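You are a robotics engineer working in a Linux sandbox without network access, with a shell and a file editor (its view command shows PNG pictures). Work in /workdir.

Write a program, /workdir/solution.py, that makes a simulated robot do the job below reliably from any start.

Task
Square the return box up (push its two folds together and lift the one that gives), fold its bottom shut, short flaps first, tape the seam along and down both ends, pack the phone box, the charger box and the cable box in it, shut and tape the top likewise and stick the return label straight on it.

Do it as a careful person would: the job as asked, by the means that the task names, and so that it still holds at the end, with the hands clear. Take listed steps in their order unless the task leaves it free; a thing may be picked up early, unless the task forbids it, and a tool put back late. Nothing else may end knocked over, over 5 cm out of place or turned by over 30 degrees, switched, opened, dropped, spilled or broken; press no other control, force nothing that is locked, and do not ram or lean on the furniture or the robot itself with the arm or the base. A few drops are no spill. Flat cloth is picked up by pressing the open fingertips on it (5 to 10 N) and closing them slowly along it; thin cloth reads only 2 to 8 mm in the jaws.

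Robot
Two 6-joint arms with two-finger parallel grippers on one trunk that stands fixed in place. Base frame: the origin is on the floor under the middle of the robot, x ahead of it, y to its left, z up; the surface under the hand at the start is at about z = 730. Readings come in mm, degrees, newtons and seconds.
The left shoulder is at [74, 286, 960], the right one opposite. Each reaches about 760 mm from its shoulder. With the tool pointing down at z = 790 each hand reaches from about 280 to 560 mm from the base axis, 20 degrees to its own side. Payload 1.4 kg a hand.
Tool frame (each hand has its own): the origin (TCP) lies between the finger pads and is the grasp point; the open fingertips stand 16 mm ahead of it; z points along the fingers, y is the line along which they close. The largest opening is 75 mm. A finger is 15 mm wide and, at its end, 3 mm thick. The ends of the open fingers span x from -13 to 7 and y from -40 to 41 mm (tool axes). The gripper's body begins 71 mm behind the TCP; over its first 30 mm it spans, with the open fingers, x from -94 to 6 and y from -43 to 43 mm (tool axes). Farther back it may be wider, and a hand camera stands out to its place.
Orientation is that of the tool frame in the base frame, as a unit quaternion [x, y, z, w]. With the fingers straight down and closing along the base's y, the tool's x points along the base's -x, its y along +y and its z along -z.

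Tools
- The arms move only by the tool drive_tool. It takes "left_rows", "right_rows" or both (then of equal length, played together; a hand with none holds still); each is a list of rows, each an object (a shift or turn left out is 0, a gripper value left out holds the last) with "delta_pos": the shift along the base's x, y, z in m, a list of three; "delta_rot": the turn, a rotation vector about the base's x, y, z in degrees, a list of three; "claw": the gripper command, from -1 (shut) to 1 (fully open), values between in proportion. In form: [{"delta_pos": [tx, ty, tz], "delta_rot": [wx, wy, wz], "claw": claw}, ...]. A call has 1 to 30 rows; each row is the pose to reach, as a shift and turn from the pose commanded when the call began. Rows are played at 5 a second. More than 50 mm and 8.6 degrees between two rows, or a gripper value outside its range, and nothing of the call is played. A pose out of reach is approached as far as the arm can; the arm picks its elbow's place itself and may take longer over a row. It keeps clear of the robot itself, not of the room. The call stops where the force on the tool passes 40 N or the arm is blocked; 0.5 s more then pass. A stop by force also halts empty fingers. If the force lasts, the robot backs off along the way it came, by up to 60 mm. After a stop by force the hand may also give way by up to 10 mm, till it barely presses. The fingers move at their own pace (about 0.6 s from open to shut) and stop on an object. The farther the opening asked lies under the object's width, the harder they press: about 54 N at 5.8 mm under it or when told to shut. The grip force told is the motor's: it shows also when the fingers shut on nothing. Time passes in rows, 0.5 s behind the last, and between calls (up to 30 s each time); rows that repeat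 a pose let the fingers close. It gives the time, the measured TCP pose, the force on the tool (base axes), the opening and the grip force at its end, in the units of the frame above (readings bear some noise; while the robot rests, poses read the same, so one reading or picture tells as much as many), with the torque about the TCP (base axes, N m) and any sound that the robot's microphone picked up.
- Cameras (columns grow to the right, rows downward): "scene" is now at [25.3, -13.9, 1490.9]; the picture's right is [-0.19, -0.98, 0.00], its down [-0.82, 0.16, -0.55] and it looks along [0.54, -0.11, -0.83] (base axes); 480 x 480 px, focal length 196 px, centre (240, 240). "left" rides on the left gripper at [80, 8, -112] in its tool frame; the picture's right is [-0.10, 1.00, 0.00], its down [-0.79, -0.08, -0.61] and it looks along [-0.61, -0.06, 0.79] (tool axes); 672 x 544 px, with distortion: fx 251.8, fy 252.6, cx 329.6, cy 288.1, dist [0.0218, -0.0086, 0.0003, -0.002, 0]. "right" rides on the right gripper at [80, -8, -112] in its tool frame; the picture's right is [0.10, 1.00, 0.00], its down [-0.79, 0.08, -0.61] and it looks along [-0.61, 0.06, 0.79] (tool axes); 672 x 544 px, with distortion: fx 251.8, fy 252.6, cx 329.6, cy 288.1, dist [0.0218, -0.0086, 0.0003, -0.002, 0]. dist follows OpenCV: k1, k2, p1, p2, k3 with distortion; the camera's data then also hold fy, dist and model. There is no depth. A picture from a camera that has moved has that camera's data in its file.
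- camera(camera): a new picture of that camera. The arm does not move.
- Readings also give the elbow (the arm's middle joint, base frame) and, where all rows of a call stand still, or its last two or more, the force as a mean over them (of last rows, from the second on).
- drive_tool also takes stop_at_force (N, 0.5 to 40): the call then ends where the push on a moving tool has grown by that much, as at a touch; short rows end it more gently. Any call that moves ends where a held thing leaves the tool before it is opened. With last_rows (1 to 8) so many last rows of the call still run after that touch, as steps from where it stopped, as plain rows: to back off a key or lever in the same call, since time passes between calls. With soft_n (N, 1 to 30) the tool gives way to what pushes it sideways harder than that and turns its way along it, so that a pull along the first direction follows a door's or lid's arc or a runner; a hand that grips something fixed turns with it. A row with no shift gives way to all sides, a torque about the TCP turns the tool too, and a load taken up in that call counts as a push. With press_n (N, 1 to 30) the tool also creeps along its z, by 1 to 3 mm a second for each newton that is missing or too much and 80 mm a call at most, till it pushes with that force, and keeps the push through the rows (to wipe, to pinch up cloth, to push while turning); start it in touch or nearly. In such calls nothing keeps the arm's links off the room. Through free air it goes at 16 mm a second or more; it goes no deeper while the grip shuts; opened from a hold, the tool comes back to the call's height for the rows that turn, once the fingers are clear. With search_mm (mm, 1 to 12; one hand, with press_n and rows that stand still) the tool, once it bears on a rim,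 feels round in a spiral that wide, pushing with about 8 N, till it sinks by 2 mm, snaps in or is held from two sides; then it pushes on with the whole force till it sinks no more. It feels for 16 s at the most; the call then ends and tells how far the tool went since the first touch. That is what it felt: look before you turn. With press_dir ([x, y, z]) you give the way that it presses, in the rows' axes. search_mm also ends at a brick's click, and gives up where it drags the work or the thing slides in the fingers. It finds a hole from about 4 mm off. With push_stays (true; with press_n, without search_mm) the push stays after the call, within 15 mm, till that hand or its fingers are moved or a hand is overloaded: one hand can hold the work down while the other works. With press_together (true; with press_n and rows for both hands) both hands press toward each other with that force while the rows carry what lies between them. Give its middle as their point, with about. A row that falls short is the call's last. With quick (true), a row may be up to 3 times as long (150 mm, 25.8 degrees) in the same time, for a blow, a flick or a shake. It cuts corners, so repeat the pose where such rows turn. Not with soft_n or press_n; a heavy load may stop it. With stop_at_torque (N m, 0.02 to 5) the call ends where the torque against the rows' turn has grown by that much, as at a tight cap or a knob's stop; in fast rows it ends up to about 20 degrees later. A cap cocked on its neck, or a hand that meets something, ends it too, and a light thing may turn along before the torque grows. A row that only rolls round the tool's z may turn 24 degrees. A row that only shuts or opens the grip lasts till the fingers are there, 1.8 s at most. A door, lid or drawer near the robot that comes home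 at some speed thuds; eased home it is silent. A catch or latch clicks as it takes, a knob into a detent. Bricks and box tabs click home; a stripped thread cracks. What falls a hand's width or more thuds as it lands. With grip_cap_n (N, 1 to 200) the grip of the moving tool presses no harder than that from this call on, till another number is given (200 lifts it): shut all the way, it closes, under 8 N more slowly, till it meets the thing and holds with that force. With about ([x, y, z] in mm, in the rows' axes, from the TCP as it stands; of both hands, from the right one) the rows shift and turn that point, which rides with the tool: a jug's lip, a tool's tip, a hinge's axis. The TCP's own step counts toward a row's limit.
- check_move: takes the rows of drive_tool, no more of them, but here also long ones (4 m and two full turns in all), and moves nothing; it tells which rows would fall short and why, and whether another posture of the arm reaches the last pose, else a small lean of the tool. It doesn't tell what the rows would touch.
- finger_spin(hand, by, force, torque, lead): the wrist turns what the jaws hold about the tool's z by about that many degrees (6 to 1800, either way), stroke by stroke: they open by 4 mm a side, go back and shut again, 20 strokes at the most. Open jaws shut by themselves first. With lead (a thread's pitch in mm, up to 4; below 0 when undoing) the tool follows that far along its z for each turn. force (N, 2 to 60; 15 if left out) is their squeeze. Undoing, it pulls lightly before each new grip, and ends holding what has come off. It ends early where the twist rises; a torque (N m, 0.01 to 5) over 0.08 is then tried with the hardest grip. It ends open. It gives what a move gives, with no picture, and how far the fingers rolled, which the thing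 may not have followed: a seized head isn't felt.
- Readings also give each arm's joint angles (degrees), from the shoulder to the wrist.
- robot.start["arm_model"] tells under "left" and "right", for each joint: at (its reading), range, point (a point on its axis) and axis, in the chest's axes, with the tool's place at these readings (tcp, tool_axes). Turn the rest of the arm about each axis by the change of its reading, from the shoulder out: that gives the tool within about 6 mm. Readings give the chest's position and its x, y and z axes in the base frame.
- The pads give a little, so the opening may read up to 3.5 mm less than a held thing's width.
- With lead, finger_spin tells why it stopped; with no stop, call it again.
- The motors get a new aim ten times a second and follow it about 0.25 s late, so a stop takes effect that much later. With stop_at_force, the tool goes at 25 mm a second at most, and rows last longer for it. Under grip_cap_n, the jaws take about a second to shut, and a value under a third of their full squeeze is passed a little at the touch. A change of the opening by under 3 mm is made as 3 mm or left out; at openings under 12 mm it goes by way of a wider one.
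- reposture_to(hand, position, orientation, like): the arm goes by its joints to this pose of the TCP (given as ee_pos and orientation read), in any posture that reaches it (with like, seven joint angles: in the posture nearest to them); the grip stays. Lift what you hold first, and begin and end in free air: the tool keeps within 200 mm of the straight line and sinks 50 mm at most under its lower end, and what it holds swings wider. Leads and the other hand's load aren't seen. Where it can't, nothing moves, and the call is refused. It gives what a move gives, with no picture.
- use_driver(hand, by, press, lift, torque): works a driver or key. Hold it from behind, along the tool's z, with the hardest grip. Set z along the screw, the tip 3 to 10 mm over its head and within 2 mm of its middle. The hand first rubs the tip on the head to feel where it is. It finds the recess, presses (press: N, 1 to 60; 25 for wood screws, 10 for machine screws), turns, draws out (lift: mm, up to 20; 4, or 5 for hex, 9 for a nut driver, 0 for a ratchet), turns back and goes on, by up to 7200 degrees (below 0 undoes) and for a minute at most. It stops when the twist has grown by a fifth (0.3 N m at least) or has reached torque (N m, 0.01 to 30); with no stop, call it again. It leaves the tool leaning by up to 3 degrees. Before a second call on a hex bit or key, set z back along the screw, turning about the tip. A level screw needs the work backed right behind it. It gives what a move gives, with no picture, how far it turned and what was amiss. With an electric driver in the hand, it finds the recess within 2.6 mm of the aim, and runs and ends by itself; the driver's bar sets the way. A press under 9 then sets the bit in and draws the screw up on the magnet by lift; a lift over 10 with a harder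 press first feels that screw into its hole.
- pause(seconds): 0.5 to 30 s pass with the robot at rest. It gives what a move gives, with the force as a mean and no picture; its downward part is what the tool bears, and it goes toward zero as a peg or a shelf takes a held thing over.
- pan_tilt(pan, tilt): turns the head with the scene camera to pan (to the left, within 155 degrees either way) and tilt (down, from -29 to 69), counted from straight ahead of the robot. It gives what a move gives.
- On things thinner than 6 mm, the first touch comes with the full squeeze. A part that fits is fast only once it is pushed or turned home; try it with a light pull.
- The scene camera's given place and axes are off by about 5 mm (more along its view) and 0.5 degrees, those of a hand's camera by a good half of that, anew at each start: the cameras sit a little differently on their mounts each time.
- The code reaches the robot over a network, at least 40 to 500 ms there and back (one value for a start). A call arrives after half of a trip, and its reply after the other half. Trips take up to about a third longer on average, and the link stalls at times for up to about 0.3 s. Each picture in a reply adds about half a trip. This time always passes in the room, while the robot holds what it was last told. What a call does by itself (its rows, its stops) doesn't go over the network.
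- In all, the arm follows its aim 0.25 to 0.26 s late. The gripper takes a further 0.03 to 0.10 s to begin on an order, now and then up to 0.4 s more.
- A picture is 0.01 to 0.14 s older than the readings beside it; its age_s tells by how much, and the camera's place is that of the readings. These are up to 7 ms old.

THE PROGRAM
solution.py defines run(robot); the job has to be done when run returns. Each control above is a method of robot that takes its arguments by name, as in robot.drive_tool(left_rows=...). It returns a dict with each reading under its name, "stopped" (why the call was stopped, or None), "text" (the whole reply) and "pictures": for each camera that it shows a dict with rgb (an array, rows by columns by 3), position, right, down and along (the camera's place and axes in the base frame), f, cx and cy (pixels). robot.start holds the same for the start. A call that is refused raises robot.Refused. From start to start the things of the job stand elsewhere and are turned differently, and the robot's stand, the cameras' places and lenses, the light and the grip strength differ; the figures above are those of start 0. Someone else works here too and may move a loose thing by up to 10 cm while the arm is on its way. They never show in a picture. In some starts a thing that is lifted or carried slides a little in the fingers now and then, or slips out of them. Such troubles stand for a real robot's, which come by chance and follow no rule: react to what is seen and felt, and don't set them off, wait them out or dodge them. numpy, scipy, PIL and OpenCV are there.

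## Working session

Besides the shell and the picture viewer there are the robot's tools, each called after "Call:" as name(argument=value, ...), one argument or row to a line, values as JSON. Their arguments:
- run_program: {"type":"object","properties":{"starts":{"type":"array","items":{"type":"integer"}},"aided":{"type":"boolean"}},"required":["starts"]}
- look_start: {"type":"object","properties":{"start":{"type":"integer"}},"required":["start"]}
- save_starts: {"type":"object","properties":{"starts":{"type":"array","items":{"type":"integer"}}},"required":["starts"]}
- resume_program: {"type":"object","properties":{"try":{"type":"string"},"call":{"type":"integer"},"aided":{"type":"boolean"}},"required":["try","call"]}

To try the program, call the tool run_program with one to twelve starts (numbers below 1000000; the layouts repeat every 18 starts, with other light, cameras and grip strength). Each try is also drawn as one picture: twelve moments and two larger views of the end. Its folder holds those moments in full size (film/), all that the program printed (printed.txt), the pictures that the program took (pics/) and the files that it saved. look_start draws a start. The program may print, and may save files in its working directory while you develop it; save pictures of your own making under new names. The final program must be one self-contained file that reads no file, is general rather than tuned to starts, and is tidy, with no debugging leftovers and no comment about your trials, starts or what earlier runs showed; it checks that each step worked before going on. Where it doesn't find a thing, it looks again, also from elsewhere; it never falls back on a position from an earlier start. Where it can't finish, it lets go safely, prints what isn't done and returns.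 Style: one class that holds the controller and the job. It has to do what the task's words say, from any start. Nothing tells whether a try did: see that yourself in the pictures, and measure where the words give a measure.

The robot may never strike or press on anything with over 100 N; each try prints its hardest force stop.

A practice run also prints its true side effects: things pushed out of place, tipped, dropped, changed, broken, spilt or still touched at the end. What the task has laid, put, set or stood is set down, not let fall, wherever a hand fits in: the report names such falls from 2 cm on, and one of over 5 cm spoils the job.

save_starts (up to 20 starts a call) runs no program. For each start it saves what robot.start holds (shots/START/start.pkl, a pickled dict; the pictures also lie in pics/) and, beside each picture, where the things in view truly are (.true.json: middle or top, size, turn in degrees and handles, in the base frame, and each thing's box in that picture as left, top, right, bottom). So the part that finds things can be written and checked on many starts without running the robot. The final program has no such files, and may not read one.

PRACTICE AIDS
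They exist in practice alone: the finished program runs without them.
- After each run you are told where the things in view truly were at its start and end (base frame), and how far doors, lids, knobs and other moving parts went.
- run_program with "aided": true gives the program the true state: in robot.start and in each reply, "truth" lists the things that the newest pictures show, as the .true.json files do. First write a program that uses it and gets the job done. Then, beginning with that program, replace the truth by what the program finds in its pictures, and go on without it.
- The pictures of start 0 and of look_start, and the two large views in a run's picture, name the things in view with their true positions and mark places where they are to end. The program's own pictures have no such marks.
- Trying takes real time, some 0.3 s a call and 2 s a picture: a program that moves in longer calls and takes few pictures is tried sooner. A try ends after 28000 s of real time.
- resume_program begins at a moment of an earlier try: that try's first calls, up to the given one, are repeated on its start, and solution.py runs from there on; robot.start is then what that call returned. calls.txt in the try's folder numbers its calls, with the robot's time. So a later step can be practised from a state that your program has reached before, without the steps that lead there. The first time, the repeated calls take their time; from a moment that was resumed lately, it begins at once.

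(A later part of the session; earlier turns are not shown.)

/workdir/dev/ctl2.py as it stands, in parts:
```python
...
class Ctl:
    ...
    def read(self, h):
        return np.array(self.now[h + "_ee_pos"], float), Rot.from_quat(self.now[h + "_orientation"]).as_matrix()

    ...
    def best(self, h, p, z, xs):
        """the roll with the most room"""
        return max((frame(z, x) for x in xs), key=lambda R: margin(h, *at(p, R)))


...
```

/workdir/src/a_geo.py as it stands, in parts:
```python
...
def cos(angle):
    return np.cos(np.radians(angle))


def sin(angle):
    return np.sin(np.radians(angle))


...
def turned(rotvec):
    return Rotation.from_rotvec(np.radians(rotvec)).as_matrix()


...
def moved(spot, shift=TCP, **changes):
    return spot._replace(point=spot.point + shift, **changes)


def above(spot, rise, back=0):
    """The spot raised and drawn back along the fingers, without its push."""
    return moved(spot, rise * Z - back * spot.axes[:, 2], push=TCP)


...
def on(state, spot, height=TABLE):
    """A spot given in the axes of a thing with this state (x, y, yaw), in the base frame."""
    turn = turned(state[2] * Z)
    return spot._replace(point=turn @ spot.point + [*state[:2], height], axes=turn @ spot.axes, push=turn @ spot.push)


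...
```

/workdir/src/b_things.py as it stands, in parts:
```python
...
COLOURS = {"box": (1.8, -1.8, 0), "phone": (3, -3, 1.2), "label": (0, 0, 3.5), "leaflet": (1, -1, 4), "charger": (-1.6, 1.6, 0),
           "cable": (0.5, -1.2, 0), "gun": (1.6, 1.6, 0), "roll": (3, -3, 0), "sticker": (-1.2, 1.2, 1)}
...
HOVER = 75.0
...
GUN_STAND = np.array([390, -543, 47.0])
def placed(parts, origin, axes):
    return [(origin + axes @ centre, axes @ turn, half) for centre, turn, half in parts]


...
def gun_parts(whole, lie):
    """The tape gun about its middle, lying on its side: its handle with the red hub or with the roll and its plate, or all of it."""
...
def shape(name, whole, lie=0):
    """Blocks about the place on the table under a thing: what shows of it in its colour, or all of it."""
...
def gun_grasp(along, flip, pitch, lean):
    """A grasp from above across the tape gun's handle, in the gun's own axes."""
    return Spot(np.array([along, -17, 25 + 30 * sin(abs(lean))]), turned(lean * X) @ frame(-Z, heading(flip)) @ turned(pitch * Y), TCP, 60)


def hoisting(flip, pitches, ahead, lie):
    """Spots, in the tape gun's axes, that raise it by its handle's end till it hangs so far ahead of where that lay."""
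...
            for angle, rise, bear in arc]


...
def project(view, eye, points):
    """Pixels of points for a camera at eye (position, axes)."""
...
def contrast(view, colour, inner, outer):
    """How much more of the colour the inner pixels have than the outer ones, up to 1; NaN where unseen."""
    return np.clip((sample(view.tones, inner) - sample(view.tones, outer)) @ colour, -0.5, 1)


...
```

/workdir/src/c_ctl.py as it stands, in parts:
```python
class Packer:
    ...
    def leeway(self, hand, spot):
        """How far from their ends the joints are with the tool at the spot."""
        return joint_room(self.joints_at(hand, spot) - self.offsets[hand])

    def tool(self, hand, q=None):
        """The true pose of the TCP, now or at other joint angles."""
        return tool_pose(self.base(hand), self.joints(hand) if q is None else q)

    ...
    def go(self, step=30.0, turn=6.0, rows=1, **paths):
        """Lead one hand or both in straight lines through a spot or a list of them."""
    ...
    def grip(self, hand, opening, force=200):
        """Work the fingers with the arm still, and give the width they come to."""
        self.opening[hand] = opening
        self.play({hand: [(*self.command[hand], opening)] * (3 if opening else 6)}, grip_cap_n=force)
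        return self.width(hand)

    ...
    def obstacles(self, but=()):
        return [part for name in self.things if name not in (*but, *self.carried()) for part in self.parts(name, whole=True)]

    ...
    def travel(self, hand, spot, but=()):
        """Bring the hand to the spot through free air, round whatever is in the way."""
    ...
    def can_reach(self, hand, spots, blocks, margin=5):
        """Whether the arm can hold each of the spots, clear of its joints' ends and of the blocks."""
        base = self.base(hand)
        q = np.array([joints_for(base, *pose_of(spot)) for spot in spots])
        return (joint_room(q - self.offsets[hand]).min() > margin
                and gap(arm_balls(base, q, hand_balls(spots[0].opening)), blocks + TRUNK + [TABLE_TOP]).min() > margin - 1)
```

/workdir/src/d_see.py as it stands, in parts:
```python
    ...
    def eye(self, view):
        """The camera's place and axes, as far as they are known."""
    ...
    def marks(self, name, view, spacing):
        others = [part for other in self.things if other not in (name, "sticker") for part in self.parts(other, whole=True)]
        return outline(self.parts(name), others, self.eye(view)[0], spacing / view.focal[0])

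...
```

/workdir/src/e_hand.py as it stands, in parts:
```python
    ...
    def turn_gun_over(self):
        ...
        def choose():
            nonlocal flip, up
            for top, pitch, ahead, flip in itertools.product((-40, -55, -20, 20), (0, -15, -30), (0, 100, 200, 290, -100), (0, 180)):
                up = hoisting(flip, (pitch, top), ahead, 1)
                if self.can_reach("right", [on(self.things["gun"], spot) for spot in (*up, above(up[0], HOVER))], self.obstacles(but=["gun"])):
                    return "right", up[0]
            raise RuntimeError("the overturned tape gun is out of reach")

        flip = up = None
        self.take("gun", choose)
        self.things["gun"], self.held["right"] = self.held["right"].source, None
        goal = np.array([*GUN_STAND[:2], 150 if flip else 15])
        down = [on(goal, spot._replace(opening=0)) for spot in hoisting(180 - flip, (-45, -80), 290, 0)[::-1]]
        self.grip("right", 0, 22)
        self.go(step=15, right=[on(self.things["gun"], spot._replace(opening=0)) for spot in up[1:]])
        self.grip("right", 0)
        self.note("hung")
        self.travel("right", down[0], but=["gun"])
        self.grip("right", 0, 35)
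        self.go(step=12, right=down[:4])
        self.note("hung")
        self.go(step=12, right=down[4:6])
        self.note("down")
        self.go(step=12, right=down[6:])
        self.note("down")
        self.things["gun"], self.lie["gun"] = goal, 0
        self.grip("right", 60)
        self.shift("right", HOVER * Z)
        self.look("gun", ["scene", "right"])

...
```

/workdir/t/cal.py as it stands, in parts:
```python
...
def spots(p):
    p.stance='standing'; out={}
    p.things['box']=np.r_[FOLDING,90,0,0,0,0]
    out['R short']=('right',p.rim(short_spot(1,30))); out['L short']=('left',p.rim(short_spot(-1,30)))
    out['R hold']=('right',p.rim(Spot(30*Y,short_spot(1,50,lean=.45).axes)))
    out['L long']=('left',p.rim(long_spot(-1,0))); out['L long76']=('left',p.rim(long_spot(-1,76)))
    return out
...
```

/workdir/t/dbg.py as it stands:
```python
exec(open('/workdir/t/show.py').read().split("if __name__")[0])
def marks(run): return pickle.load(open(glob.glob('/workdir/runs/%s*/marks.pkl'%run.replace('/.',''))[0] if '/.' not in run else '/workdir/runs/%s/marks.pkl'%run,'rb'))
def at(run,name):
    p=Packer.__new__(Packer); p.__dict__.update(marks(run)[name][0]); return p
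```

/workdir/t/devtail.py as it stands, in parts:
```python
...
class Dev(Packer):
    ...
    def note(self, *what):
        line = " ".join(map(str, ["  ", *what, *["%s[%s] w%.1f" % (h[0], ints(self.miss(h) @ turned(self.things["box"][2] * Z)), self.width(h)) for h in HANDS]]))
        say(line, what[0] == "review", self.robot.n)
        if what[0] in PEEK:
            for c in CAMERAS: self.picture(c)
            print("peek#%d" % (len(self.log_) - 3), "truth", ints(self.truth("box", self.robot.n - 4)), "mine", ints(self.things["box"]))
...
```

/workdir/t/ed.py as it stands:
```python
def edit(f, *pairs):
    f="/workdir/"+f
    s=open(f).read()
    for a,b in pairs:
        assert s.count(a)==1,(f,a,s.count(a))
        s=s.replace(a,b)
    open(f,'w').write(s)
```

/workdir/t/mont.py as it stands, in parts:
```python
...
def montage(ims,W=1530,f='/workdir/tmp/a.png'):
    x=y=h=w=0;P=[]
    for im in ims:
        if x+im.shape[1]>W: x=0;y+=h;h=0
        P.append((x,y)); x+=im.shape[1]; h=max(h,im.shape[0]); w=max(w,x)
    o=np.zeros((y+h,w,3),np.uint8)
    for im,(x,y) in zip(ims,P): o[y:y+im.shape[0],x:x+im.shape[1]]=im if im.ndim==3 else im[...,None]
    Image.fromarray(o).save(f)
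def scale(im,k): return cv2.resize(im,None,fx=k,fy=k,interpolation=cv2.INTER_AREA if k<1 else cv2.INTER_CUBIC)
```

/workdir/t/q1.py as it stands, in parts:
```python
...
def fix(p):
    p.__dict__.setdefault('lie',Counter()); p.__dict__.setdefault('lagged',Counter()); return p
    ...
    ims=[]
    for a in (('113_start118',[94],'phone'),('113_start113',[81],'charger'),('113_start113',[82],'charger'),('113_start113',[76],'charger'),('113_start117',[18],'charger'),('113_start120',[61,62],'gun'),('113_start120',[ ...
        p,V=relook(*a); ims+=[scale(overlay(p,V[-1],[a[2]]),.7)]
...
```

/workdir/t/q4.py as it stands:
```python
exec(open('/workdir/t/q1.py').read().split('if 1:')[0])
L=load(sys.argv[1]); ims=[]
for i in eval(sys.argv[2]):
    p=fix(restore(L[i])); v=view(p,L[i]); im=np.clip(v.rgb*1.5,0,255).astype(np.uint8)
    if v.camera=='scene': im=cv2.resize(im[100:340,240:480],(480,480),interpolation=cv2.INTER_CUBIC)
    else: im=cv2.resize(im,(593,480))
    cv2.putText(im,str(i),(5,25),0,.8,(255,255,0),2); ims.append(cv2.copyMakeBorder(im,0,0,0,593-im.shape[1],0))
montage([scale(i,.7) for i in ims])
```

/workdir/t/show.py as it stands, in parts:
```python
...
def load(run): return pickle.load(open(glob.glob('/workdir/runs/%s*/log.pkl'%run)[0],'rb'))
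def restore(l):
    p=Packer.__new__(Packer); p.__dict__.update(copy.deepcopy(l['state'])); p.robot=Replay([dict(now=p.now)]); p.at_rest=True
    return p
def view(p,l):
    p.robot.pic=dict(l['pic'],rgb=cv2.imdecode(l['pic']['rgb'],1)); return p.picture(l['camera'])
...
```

```bash
cd /workdir/t; cat > q3.py <<'EOF'
exec(open('/workdir/t/q1.py').read().split('if 1:')[0])
def hang(run,i,yaw,over):
    L=load(run); p=fix(restore(L[i])); V=[view(p,L[i])]; p.now=L[i+2]['state']['now']; V.append(view(p,L[i+2]))
    pos,ax=p.tool('right'); best=[]
    for ang in range(20,150,5):
        R=turned(yaw*Z)@turned(ang*Y)@turned(180*over*X)
        parts=placed(gun_parts(False,1),pos-R@np.array([-128,-17,0]),R)
        P=p.parts; p.parts=lambda n,whole=False,state=None: parts if n=='gun' else P(n,whole,state)
        sc=0
        for v in V:
            m=p.marks('gun',v,5); a,o=(project(v,p.eye(v),m.points+s*6*m.out) for s in (-1,1)); sc+=np.nanmean(contrast(v,COLOURS['roll'],a,o))
        del p.parts; best.append((round(float(sc),2),ang))
    print(run,i,pos.round(),'tool pitch %.0f'%np.degrees(np.arccos(-ax[2,2])),sorted(best)[::-1][:3])
for r in ('119_start120','120_start120','122_start120'): hang(r,5,102,1); hang(r,8,15,0)
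hang('117_start120',5,102,1); hang('117_start120',8,15,0); hang('120_start120',11,15,0)
EOF
python3 q3.py; python3 q4.py 122_start120 '(5,7,8,10)'
```

```text
119_start120 5 [ 396. -684. 1051.] tool pitch 42 [(nan, 145), (nan, 140), (nan, 135)]
119_start120 8 [ 436. -565.  999.] tool pitch 54 [(0.79, 95), (0.78, 100), (0.73, 90)]
120_start120 5 [ 400. -683. 1050.] tool pitch 41 [(nan, 145), (nan, 140), (nan, 135)]
120_start120 8 [ 436. -562. 1000.] tool pitch 54 [(0.94, 75), (0.84, 70), (0.68, 80)]
122_start120 5 [ 397. -685. 1053.] tool pitch 42 [(nan, 145), (nan, 140), (nan, 135)]
122_start120 8 [ 425. -563.  995.] tool pitch 73 [(0.98, 75), (0.75, 80), (0.64, 70)]
117_start120 5 [ 400. -691. 1055.] tool pitch 41 [(nan, 145), (nan, 140), (nan, 135)]
117_start120 8 [ 561. -518. 1053.] tool pitch 50 [(0.94, 90), (0.94, 75), (0.91, 85)]
120_start120 11 [ 324. -606.  887.] tool pitch 48 [(1.18, 25), (1.04, 30), (0.6, 35)]/workdir/t/q3.py:11: RuntimeWarning: Mean of empty slice
  m=p.marks('gun',v,5); a,o=(project(v,p.eye(v),m.points+s*6*m.out) for s in (-1,1)); sc+=np.nanmean(contrast(v,COLOURS['roll'],a,o))
```

View /workdir/tmp/a.png

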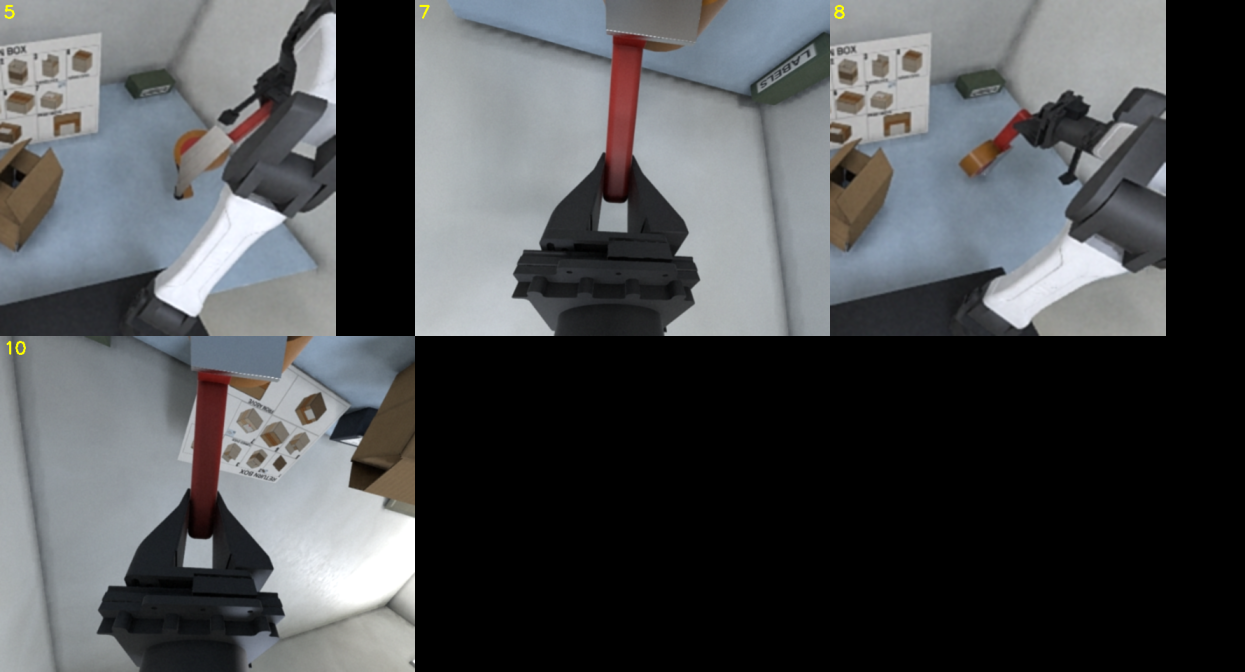

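```bash
cd /workdir; cat > t/e1.py <<'EOF'
from ed import edit
edit('src/b_things.py',
('''    """Spots, in the tape gun's axes, that raise it by its handle's end till it hangs so far ahead of where that lay."""
    arc = [(0, 0, 0)] + [(angle, 272 * sin(angle) - 25, 2.5) for angle in range(15, 91, 15)] + [(90, 290, 5)]
    return [moved(gun_grasp(-128, flip, np.interp(angle, (0, 90), pitches), 0), ahead * (1 - cos(angle)) * X + rise * Z + lie * (34 * Y - 2 * Z), push=bear * Z)
''','''    """Spots, in the tape gun's axes, that raise it by its handle's end, on an arc so wide, till it hangs."""
    arc = [(0, 0, 0)] + [(angle, 272 * sin(angle) - 25, 1.5) for angle in (16, 33, 50, 66)] + [(66, 290, 5)]
    return [moved(gun_grasp(-128, flip, np.interp(angle, (0, 66), pitches), 0), width * (1 - cos(angle)) * X + rise * Z + lie * (34 * Y - 2 * Z), push=bear * Z)
'''),('def hoisting(flip, pitches, ahead, lie)','def hoisting(flip, pitches, width, lie)'))
edit('src/e_hand.py',
('(-45, -80), 290, 0)','(-45, -80), 350, 0)'),
('for top, pitch, ahead, flip in itertools.product((-40, -55, -20, 20), (0, -15, -30), (0, 100, 200, 290, -100), (0, 180))','for top, pitch, width, flip in itertools.product((-40, -20, -55, 20), (0, -15, -30), (0, 150, 300, -150), (0, 180))'),
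('(pitch, top), ahead, 1)','(pitch, top), width, 1)'),
('''        self.grip("right", 0, 35)
        self.go(step=12, right=down[:4])
        self.note("hung")
        self.go(step=12, right=down[4:6])
        self.note("down")
        self.go(step=12, right=down[6:])
''','''        self.go(step=12, right=down[1])
        self.grip("right", 0, 18)
        self.note("down")
        self.go(step=12, right=down[2])
        self.grip("right", 0, 35)
        self.note("hung")
        self.go(step=12, right=down[3])
        self.note("down")
        self.go(step=12, right=down[4:])
'''))
EOF
PYTHONPATH=t python3 t/e1.py; ./mk s2; cd t; cat > q2.py <<'EOF'
exec(open('/workdir/t/dbg.py').read())
p=at('113_start120/.','seal1'); p.__dict__.setdefault('lie',Counter()); p.lie['gun']=1
for flip,yaw in ((0,15),(0,0),(180,135),(180,150),(180,165)):
  for pit in ((-45,-80),):
    goal = np.array([*GUN_STAND[:2], yaw]); d=[on(goal,s) for s in hoisting(180 - flip, pit, 350, 0)]
    print(flip,yaw,pit,[round(float(p.leeway('right',s))) for s in d],p.can_reach('right',d,p.obstacles(but=['gun'])))
def reachable(state, spots): return p.can_reach("right", [on(state, spot) for spot in (*spots, above(spots[0], HOVER))], p.obstacles(but=["gun"]))
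bad=[]; c=Counter()
for yaw in range(-180,180,15):
    for d in ((0,0),(45,0),(-45,0),(0,45),(0,-45)):
        st=np.array([GUN_STAND[0]+d[0],GUN_STAND[1]+d[1],yaw*1.])
        r=next((top for top, pitch, ahead, flip in itertools.product((-40, -20, -55, 20), (0, -15, -30), (0, 150, 300, -150), (0, 180)) if reachable(st,hoisting(flip,(pitch,top),ahead,1))),None); c[r]+=1
        if r is None: bad.append((yaw,d))
print(bad,c)
EOF
python3 q2.py
```

```text
2045 solution.py
0 15 (-45, -80) [36, 35, 27, 23, 27, 27] True
0 0 (-45, -80) [35, 33, 35, 36, 43, 43] True
180 135 (-45, -80) [70, 61, 44, 26, 10, 23] True
180 150 (-45, -80) [70, 60, 43, 25, 8, 22] True
180 165 (-45, -80) [70, 59, 43, 27, 13, 26] True
[(-120, (45, 0)), (-120, (0, -45)), (-30, (-45, 0)), (-15, (0, 45)), (45, (45, 0))] Counter({-40: 107, -55: 8, None: 5})
```

Call:
resume_program(
  try="113_start120",
  call=289,
  aided=true,
)

```text
start 120: the program ran to its end; ended at 769 s after 60 calls; force stops 0; side effects: none; picture: runs/123_start120/film.png
truly, at the start (base frame, mm): phone box middle [406.0, 109.0, 745.0], turned 163.0 degrees; return box inside top [492.0, -236.0, 803.0], turned -103.0 degrees; charger box middle [324.0, -121.0, 747.0], turned 32.0 degrees; cable box middle [449.0, -18.0, 743.0], turned 35.0 degrees; return label middle [642.0, 12.0, 805.0], turned -65.0 degrees; return box back bottom flap middle [420.0, -363.0, 741.0], turned to 0.0 degrees (shut 90.0, open 0.0); return box front bottom flap middle [451.0, -227.0, 732.0], turned to 0.0 degrees (shut 90.0, open 0.0); return box left bottom flap middle [460.0, -203.0, 738.0], turned to 0.0 degrees (shut 90.0, open 0.0); return box right bottom flap middle [418.0, -388.0, 734.0], turned to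 -0.0 degrees (shut 90.0, open 0.0); return box back wall middle [499.0, -381.0, 741.0], turned to 178.0 degrees (shut 90.0, open 0.0); return box left wall middle [536.0, -220.0, 738.0], turned to 2.0 degrees (shut 90.0, open 0.0); return box left top flap middle [611.0, -237.0, 738.0], turned to 0.0 degrees (shut 90.0, open 0.0); return box back top flap middle [579.0, -399.0, 741.0], turned to 0.0 degrees (shut 90.0, open 0.0); return box front top flap middle [610.0, -263.0, 732.0], turned to 0.0 degrees (shut 90.0, open 0.0); label feeder middle [666.0, 23.0, 767.0], turned -65.0 degrees; box leaflet middle [769.0, -293.0, 863.0], turned -89.0 degrees
truly, at the end (base frame, mm): return box middle [376.0, -203.0, 846.0], turned -49.0 degrees; phone box middle [331.0, 207.0, 745.0], turned 179.0 degrees; return box inside top [430.0, -155.0, 886.0], turned -49.0 degrees; charger box middle [463.0, 209.0, 747.0], turned -90.0 degrees; cable box middle [553.0, 224.0, 743.0], turned -90.0 degrees; return label middle [642.0, 12.0, 805.0], turned -65.0 degrees; red tape gun middle [386.0, -548.0, 759.0], turned 47.0 degrees; return box right top flap middle [494.0, -228.0, 769.0], turned to -0.0 degrees (shut 90.0, open 0.0); return box front top flap middle [376.0, -202.0, 765.0], turned to 0.9 degrees (shut 90.0, open 0.0); return box right bottom flap middle [471.0, -201.0, 891.0], turned to 86.0 degrees (shut 90.0, open 0.0); return box front bottom flap middle [393.0, -188.0, 920.0], turned to 39.1 degrees (shut 90.0, open 0.0)
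truly, parts that move: return box back bottom flap turns from 90 (shut) to 0 (open) degrees: 0 at the start, 0 to 41.3 on the way, 41.3 at the end; return box front bottom flap turns from 90 (shut) to 0 (open) degrees: 0 at the start, 0 to 39.1 on the way, 39.1 at the end; return box left bottom flap turns from 90 (shut) to 0 (open) degrees: 0 at the start, 0 to 85.7 on the way, 85.7 at the end; return box right bottom flap turns from 90 (shut) to 0 (open) degrees: -0 at the start, -0 to 86 on the way, 86 at the end; return box back wall turns from 90 (shut) to 0 (open) degrees: 178 at the start, 90.3 to 178 on the way, 90.3 at the end; return box left wall turns from 90 (shut) to 0 (open) degrees: 2 at the start, 2 to 89.7 on the way, 89.7 at the end; return box left top flap turns from 90 (shut) to 0 (open) degrees: 0 at the start, 0 to 0 on the way, 0 at the end; return box back top flap turns from 90 (shut) to 0 (open) degrees: 0 at the start, 0 to 0.7 on the way, 0.7 at the end
@ go 289
look#0 gun  599 -397 106 | err -6 3 -1 | exp 6 1 0 | 0.37 156
   slid [-4.2 12.7 -0. ] l[1 -2 -4] w51.5 r[12 -5 10] w0.0
   slid [-4.4 12.2 -0. ] l[1 -2 -4] w51.5 r[25 -10 10] w0.0
   slid [ 3.5 10.7 -0. ] l[1 -2 -3] w51.5 r[30 -19 11] w0.0
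look#2 gun  395 -551 101 | err -1 4 -1 | exp -5 8 5 | 0.17 259
look#4 gun  389 -552 102 | err -7 3 0 | exp 6 2 -1 | 0.33 92
   hung l[1 -2 -3] w51.5 r[3 -3 8] w21.8
solution.py:1970: RuntimeWarning: Mean of empty slice
  return np.r_[np.nanmean([E(sides[0]) + u / 2, E(sides[2]) + w / 2], 0)[:2], bearing(u), wrap(bearing(w) - bearing(u)), [F(s) for s in sides]]
peek#5 truth ? ? ? ? ? ? ? ? mine 430 -154 -50 90 84 86 39 43
   down l[1 -2 -2] w51.5 r[5 1 14] w21.8
   hung l[1 -2 -2] w51.5 r[11 2 21] w21.8
peek#8 truth 430 -153 ? ? ? 86 39 41 mine 430 -154 -50 90 84 86 39 43
   down l[1 -2 -2] w51.5 r[18 0 20] w21.8
   down l[1 -2 -2] w51.5 r[14 0 12] w21.8
look#11 gun  414 -549 14 | err 6 -2 0 | exp -24 6 1 | 0.80 166
look#13 gun  411 -548 14 | err 3 -2 1 | exp 2 0 -1 | 0.78 133
look#14 gun  387 -544 48 | err -1 2 1 | exp 3 1 -1 | 0.79 132
@ turned 349
end 349 t768 cpu 9 pics 15 16:34:12 16:36:45
```

```bash
cd /workdir; cat > t/e1.py <<'EOF'
from ed import edit
edit('src/e_hand.py',
('''        self.grip("right", 0)
        self.note("hung")
        self.travel("right", down[0], but=["gun"])
        self.go(step=12, right=down[1])
        self.grip("right", 0, 18)
        self.note("down")
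        self.go(step=12, right=down[2])
        self.grip("right", 0, 35)
        self.note("hung")
        self.go(step=12, right=down[3])
        self.note("down")
        self.go(step=12, right=down[4:])
        self.note("down")
''','''        self.grip("right", 0)
        self.travel("right", down[0], but=["gun"])
        for force, spots in ((200, down[1]), (18, down[2]), (35, down[3:])):
            self.grip("right", 0, force)
            self.go(step=12, right=spots)
            self.note("down")
'''))
EOF
PYTHONPATH=t python3 t/e1.py; ./mk s1; grep -h -A4 "@ cable0\|@ crease1" runs/113_start117/full.txt runs/113_start122/full.txt | cut -c1-150; cd t; cat > q5.py <<'EOF'
exec(open('/workdir/t/q1.py').read().split('if 1:')[0])
ims=[]
for run in ('113_start117','113_start122'):
    L=load(run); m=marks(run+'/.'); n0,n1=m['cable0'][1],m['crease1'][1]
    idx=[i for i,l in enumerate(L) if n0<l['n']<n1+25]; print([(i,L[i]['camera'],L[i].get('name'),L[i]['n']) for i in idx],n0,n1)
    for i in [i for i in idx if L[i].get('name')=='box'][:4]:
        p=fix(restore(L[i])); v=view(p,L[i]); im=np.clip(v.rgb*1.2,0,255).astype(np.uint8)
        if v.camera=='scene': im=cv2.resize(im[190:340,130:280],(480,480),interpolation=cv2.INTER_CUBIC)
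        else: im=cv2.resize(im,(593,480))
        cv2.putText(im,str(i),(5,25),0,.8,(255,255,0),2); ims.append(cv2.copyMakeBorder(im,0,0,0,593-im.shape[1],0))
montage([scale(i,.7) for i in ims])
EOF
python3 q5.py
```

```text
2034 solution.py
420 @ cable0 t825 14:36:38
421 look#87 cable  339 301 180 | err 0 2 0 | exp 2 0 0 | 1.00 60
427    over l[-1 0 1] w45.1 r[-2 1 2] w25.9
427 look#88 box  353 -11 -117 90 -3 3 -1 -5 | err -2 -3 0 0 -3 3 -2 -3 | exp 0 2 0 | 0.78 215
436    packed l[1 0 2] w54.0 r[-2 2 1] w25.9
437 @ crease1 t853 14:37:21
438 look#91 box  356 -7 -117 90 0 0 -2 -1 | err 0 2 0 0 0 0 -3 0 | exp -3 -5 0 | 1.00 63
448 look#92 box  476 -207 -64 90 -1 -1 1 -5 | err 0 1 -1 0 -1 -1 1 -3 | exp 4 -5 0 | 0.90 285
454 look#95 box  476 -206 -64 90 -1 -1 0 -4 | err 0 1 0 0 -1 -1 1 -3 | exp 0 -1 0 | 1.00 49
461    short l[-1 -1 0] w2.6 r[7 0 0] w0.0
--
401 @ cable0 t761 14:35:05
402 look#82 cable  555 230 90 | err 2 2 0 | exp 0 -7 0 | 1.00 60
408    over l[2 0 3] w44.9 r[-2 0 0] w25.8
408 look#83 box  354 -8 -117 90 -2 2 2 -2 | err -2 -2 0 0 -2 2 1 -2 | exp -1 0 0 | 0.86 196
417    packed l[1 0 2] w54.1 r[-2 0 0] w25.8
418 @ crease1 t788 14:35:47
419 look#86 box  359 -7 -118 90 -2 2 -1 3 | err 3 -2 -1 0 -2 2 -2 3 | exp -5 0 0 | 0.88 60
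429 look#87 box  480 -210 -64 90 -1 -2 1 -3 | err 0 -2 0 0 -1 -2 2 -4 | exp 0 -2 0 | 0.83 279
435 look#90 box  481 -208 -64 90 -1 0 1 -3 | err 2 0 -1 0 -1 0 2 -4 | exp -1 -2 0 | 1.00 34
442    short l[-1 -1 2] w2.7 r[4 -1 1] w0.0
[(87, 'left', 'cable', 423), (88, 'scene', 'box', 429), (89, 'left', 'box', 430), (90, 'right', 'box', 431), (91, 'scene', 'box', 440), (92, 'scene', 'box', 450), (93, 'left', 'box', 451), (94, 'right', 'box', 452), (95, 'scene', 'box', 456)] 420 437
[(82, 'left', 'cable', 404), (83, 'scene', 'box', 410), (84, 'left', 'box', 411), (85, 'right', 'box', 412), (86, 'scene', 'box', 421), (87, 'scene', 'box', 431), (88, 'left', 'box', 432), (89, 'right', 'box', 433), (90, 'scene', 'box', 437)] 401 418
```

View /workdir/tmp/a.png

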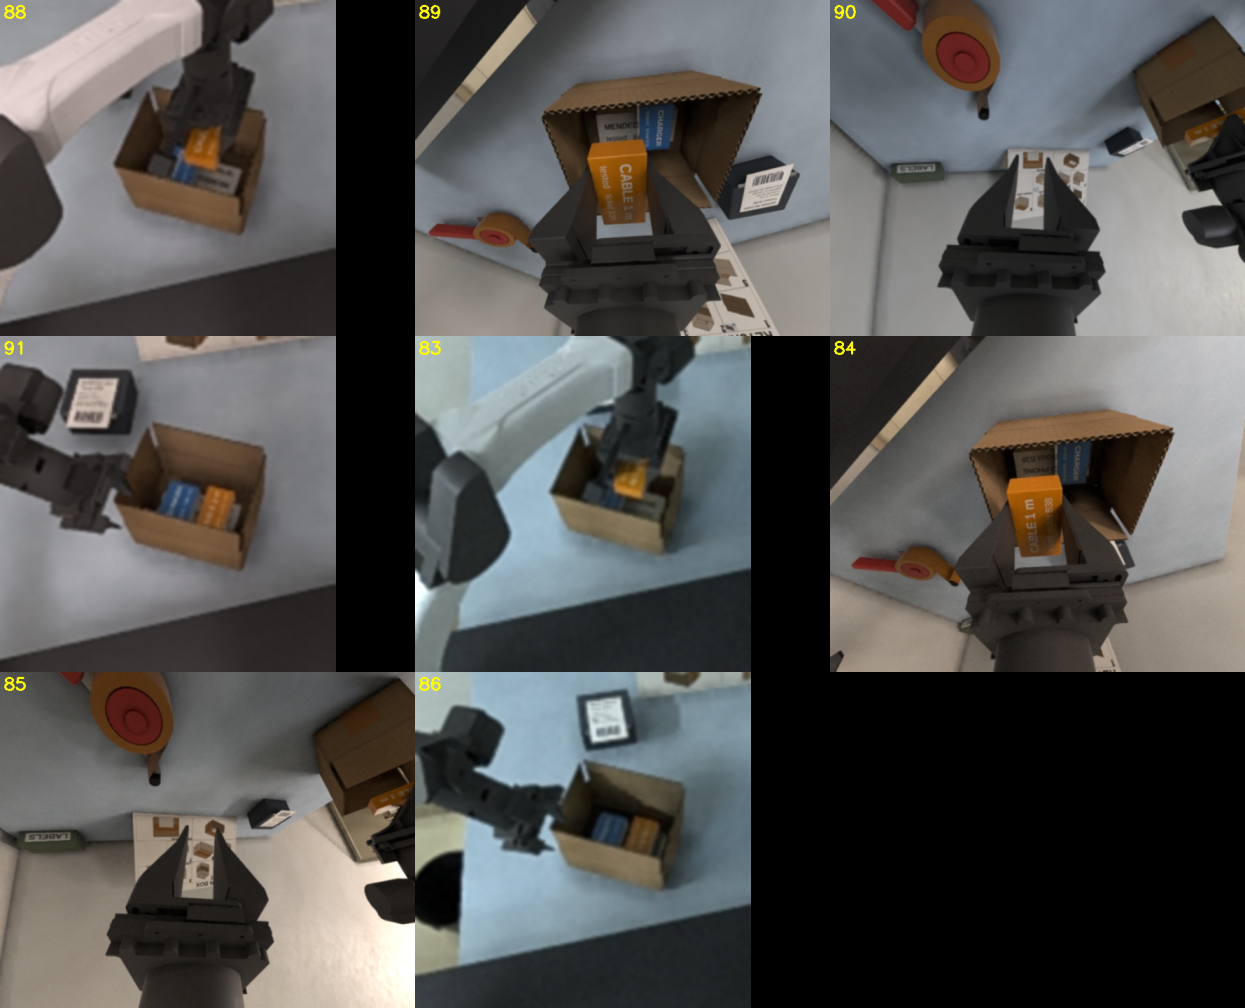

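```bash
cd /workdir; ls; wc -l src/*; cat t/s1.py; cat mk; ls runs | tail -20
```

```text
__pycache__
dev
mk
pics
runs
shots
solution.py
src
start0
t
tmp
   235 src/a_geo.py
   224 src/b_things.py
   247 src/c_ctl.py
   313 src/d_see.py
   272 src/e_hand.py
   475 src/f_box.py
   114 src/g_job.py
     4 src/z_run.py
  1884 total

RESUME, LOUD, RETRY, PEEK, STOP = None, False, 4, (), None
def script(p):
    p.work()
#!/bin/bash
# mk [script]: build solution.py, with a dev script or plain
cd /workdir
if [ -n "$1" ]; then cat src/[a-y]_*.py t/devtail.py t/$1.py > solution.py; else cat src/[a-z]_*.py | grep -v 'self.note(\|self.share' > solution.py; fi
python3 -m py_compile solution.py && wc -l solution.py
113_start113
113_start114
113_start117
113_start118
113_start119
113_start120
113_start122
113_start123
113_start124
113_start125
114_start120
115_start120
116_start118
117_start120
118_start120
119_start120
120_start120
121_start120
122_start120
123_start120
```

```bash
cd /workdir; cat src/g_job.py src/z_run.py
```

```text
    # ------------------------------------------------------------ the job
    def gun_is_back(self):
        return "gun" not in self.homes or "gun" not in self.carried() and not self.lie["gun"] and near(self.things["gun"], self.homes["gun"], (25, 15))

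    def put_gun_back(self):
        if self.sealed and self.room_round("gun", [self.homes["gun"]]) < 12:
            self.bring_box(TAPING)
        self.move_gun(self.homes["gun"], (20, 10))

    def undone(self):
        """What is left to do, in order, each with the step that does it."""
        if not self.surveyed:
            return [("find the things, fold, pack, tape and label the box", self.survey)]
        skew, *flaps = self.things["box"][3:]
        bottom, lying, folded = not self.bottom_shut, self.stance == "lying", min(flaps) > LEANING
        steps = [(bottom and lying and skew < 65, "square the box up", self.square_up),
                 (bottom and lying, "stand the box bottom up", self.stand_up),
                 (bottom and not folded, "fold the bottom shut", self.crease),
                 (bottom and not self.sealed, "tape the bottom", self.seal),
                 (bottom, "turn the box over", self.lay_down),
                 (bottom or lying, "stand the box upright", self.stand_up),
                 *((name in self.things, f"pack the {name} box", functools.partial(self.pack, name)) for name in ITEMS),
                 (bottom or not folded, "fold the top shut", self.crease),
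                 (bottom or not self.sealed, "tape the top", self.seal),
                 ("label" in self.things, "take the label", self.peel_label),
                 ("sticker" not in self.things, "lay the label on the box", self.lay_label),
                 (not self.labelled, "press the label on straight", self.press_label),
                 (not self.gun_is_back(), "put the tape gun back", self.put_gun_back)]
        return [(what, step) for due, what, step in steps if due]

    def attempt(self, *steps):
        """Do the steps; give what went wrong, if anything did."""
        try:
            for step in steps:
                step()
        except (RuntimeError, ValueError, self.robot.Refused) as trouble:
            return trouble

    def work(self):
        """Do the job. Where a step goes wrong, get clear, look everything over and go on from what is seen."""
        tries, trouble = Counter(), None
        while self.undone() and tries[self.undone()[0][0]] < TRIES:
            what, step = self.undone()[0]
            tries[what] += 1
            trouble = self.attempt(step)
            if trouble:
                self.attempt(self.recover, self.review)
        if not self.gun_is_back() and self.attempt(self.put_gun_back):
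            self.attempt(self.recover)
        for hand in HANDS:
            self.attempt(functools.partial(self.park, hand))
        if self.undone():
            print(f"Not done: {'; '.join(what for what, _ in self.undone())}.", f"Last trouble: {trouble}." * bool(trouble))
        else:
            print("The box is folded, packed, taped and labelled.")

    def recover(self):
        """Take the hands off the work, and put what they carry back where it came from."""
        self.rebase()
        for hand in HANDS:
            with contextlib.suppress(RuntimeError):
                has_label = hand == "left" and self.swivel is not None
                if not self.held[hand] and not has_label and self.opening[hand] < self.width(hand) + 1:
                    self.grip(hand, min(OPEN, self.width(hand) + 22))
                rest = self.aim[hand]
                retreats = [above(rest, rise, back) for rise, back in ((50, 0),) * bool(self.held[hand]) + ((25, 55), (0, 55), (40, 0), (0, 25))]
                self.go(step=15, **{hand: next((spot for spot in retreats if self.leeway(hand, spot) > 4), rest)})
        for hand in HANDS:
            with contextlib.suppress(RuntimeError):
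                if self.held[hand]:
                    self.carry(hand, self.held[hand].source, 30)

    def review(self):
        """Look the table over for whatever may have moved."""
        if not self.surveyed:
            return
        self.park()
        view, lost = self.picture("scene"), {}
        for name in (*ITEMS, "gun"):
            if name in self.things and name not in self.carried():
                lost[name] = self.things[name].copy()
                if self.measure(name, [view], 10, 8) > FITS:
                    del lost[name]
                else:
                    del self.things[name]
        for name, state in lost.items():
            fits = [(0.4, self.lie[name], state)]
            for self.lie[name] in LIES[name]:
                self.things[name] = state.copy()
                reach = 40 if self.discover(name, view) and name in ITEMS else 130
                for self.things[name] in self.things[name] + np.outer((0, 180), Z):
                    fits.append((self.measure(name, [view], reach, 90) - 0.04 * bool(self.lie[name]), self.lie[name], self.things[name]))
            self.note("review", name, *["%.2f %d %s;" % (fit[0], fit[1], ints(fit[2])) for fit in fits])
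            _, self.lie[name], self.things[name] = max(fits, key=lambda fit: fit[0])
        self.review_box()

    def review_box(self):
        """Find out how the box stands and how far it is folded."""
        self.watch()
        views, known, shut = [self.picture(camera) for camera in CAMERAS], self.things["box"], self.bottom_shut
        forms = [(self.stance, shut, known[3:])]
        if self.sealed:
            forms += [("lying", True, (90, 0, 0, 0, 0))] * (not shut)
        else:
            forms += [("lying", shut, (skew, 0, 0, 0, 0)) for skew in ((90,) if shut else (2, 25, 55, 85))]
            forms += [("standing", shut, (90 if shut or any(flaps) else 82, *flaps)) for flaps in FOLDS]
        fits = []
        for self.stance, self.bottom_shut, form in forms:
            self.things["box"] = np.r_[known[:3], form]
            fits.append((self.measure("box", views, 150, 60) + 0.03 * (not fits), self.stance, self.bottom_shut, self.things["box"]))
        self.note("review", *["%.2f %s %s;" % (fit[0], fit[1][0], ints(fit[3][3:])) for fit in sorted(fits, key=lambda fit: -fit[0])[:2]])
        _, self.stance, self.bottom_shut, self.things["box"] = max([(FITS, forms[0][0], shut, known), *fits], key=lambda fit: fit[0])
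        self.sealed &= self.stance == "standing"


def run(robot):
    Packer(robot).work()
```

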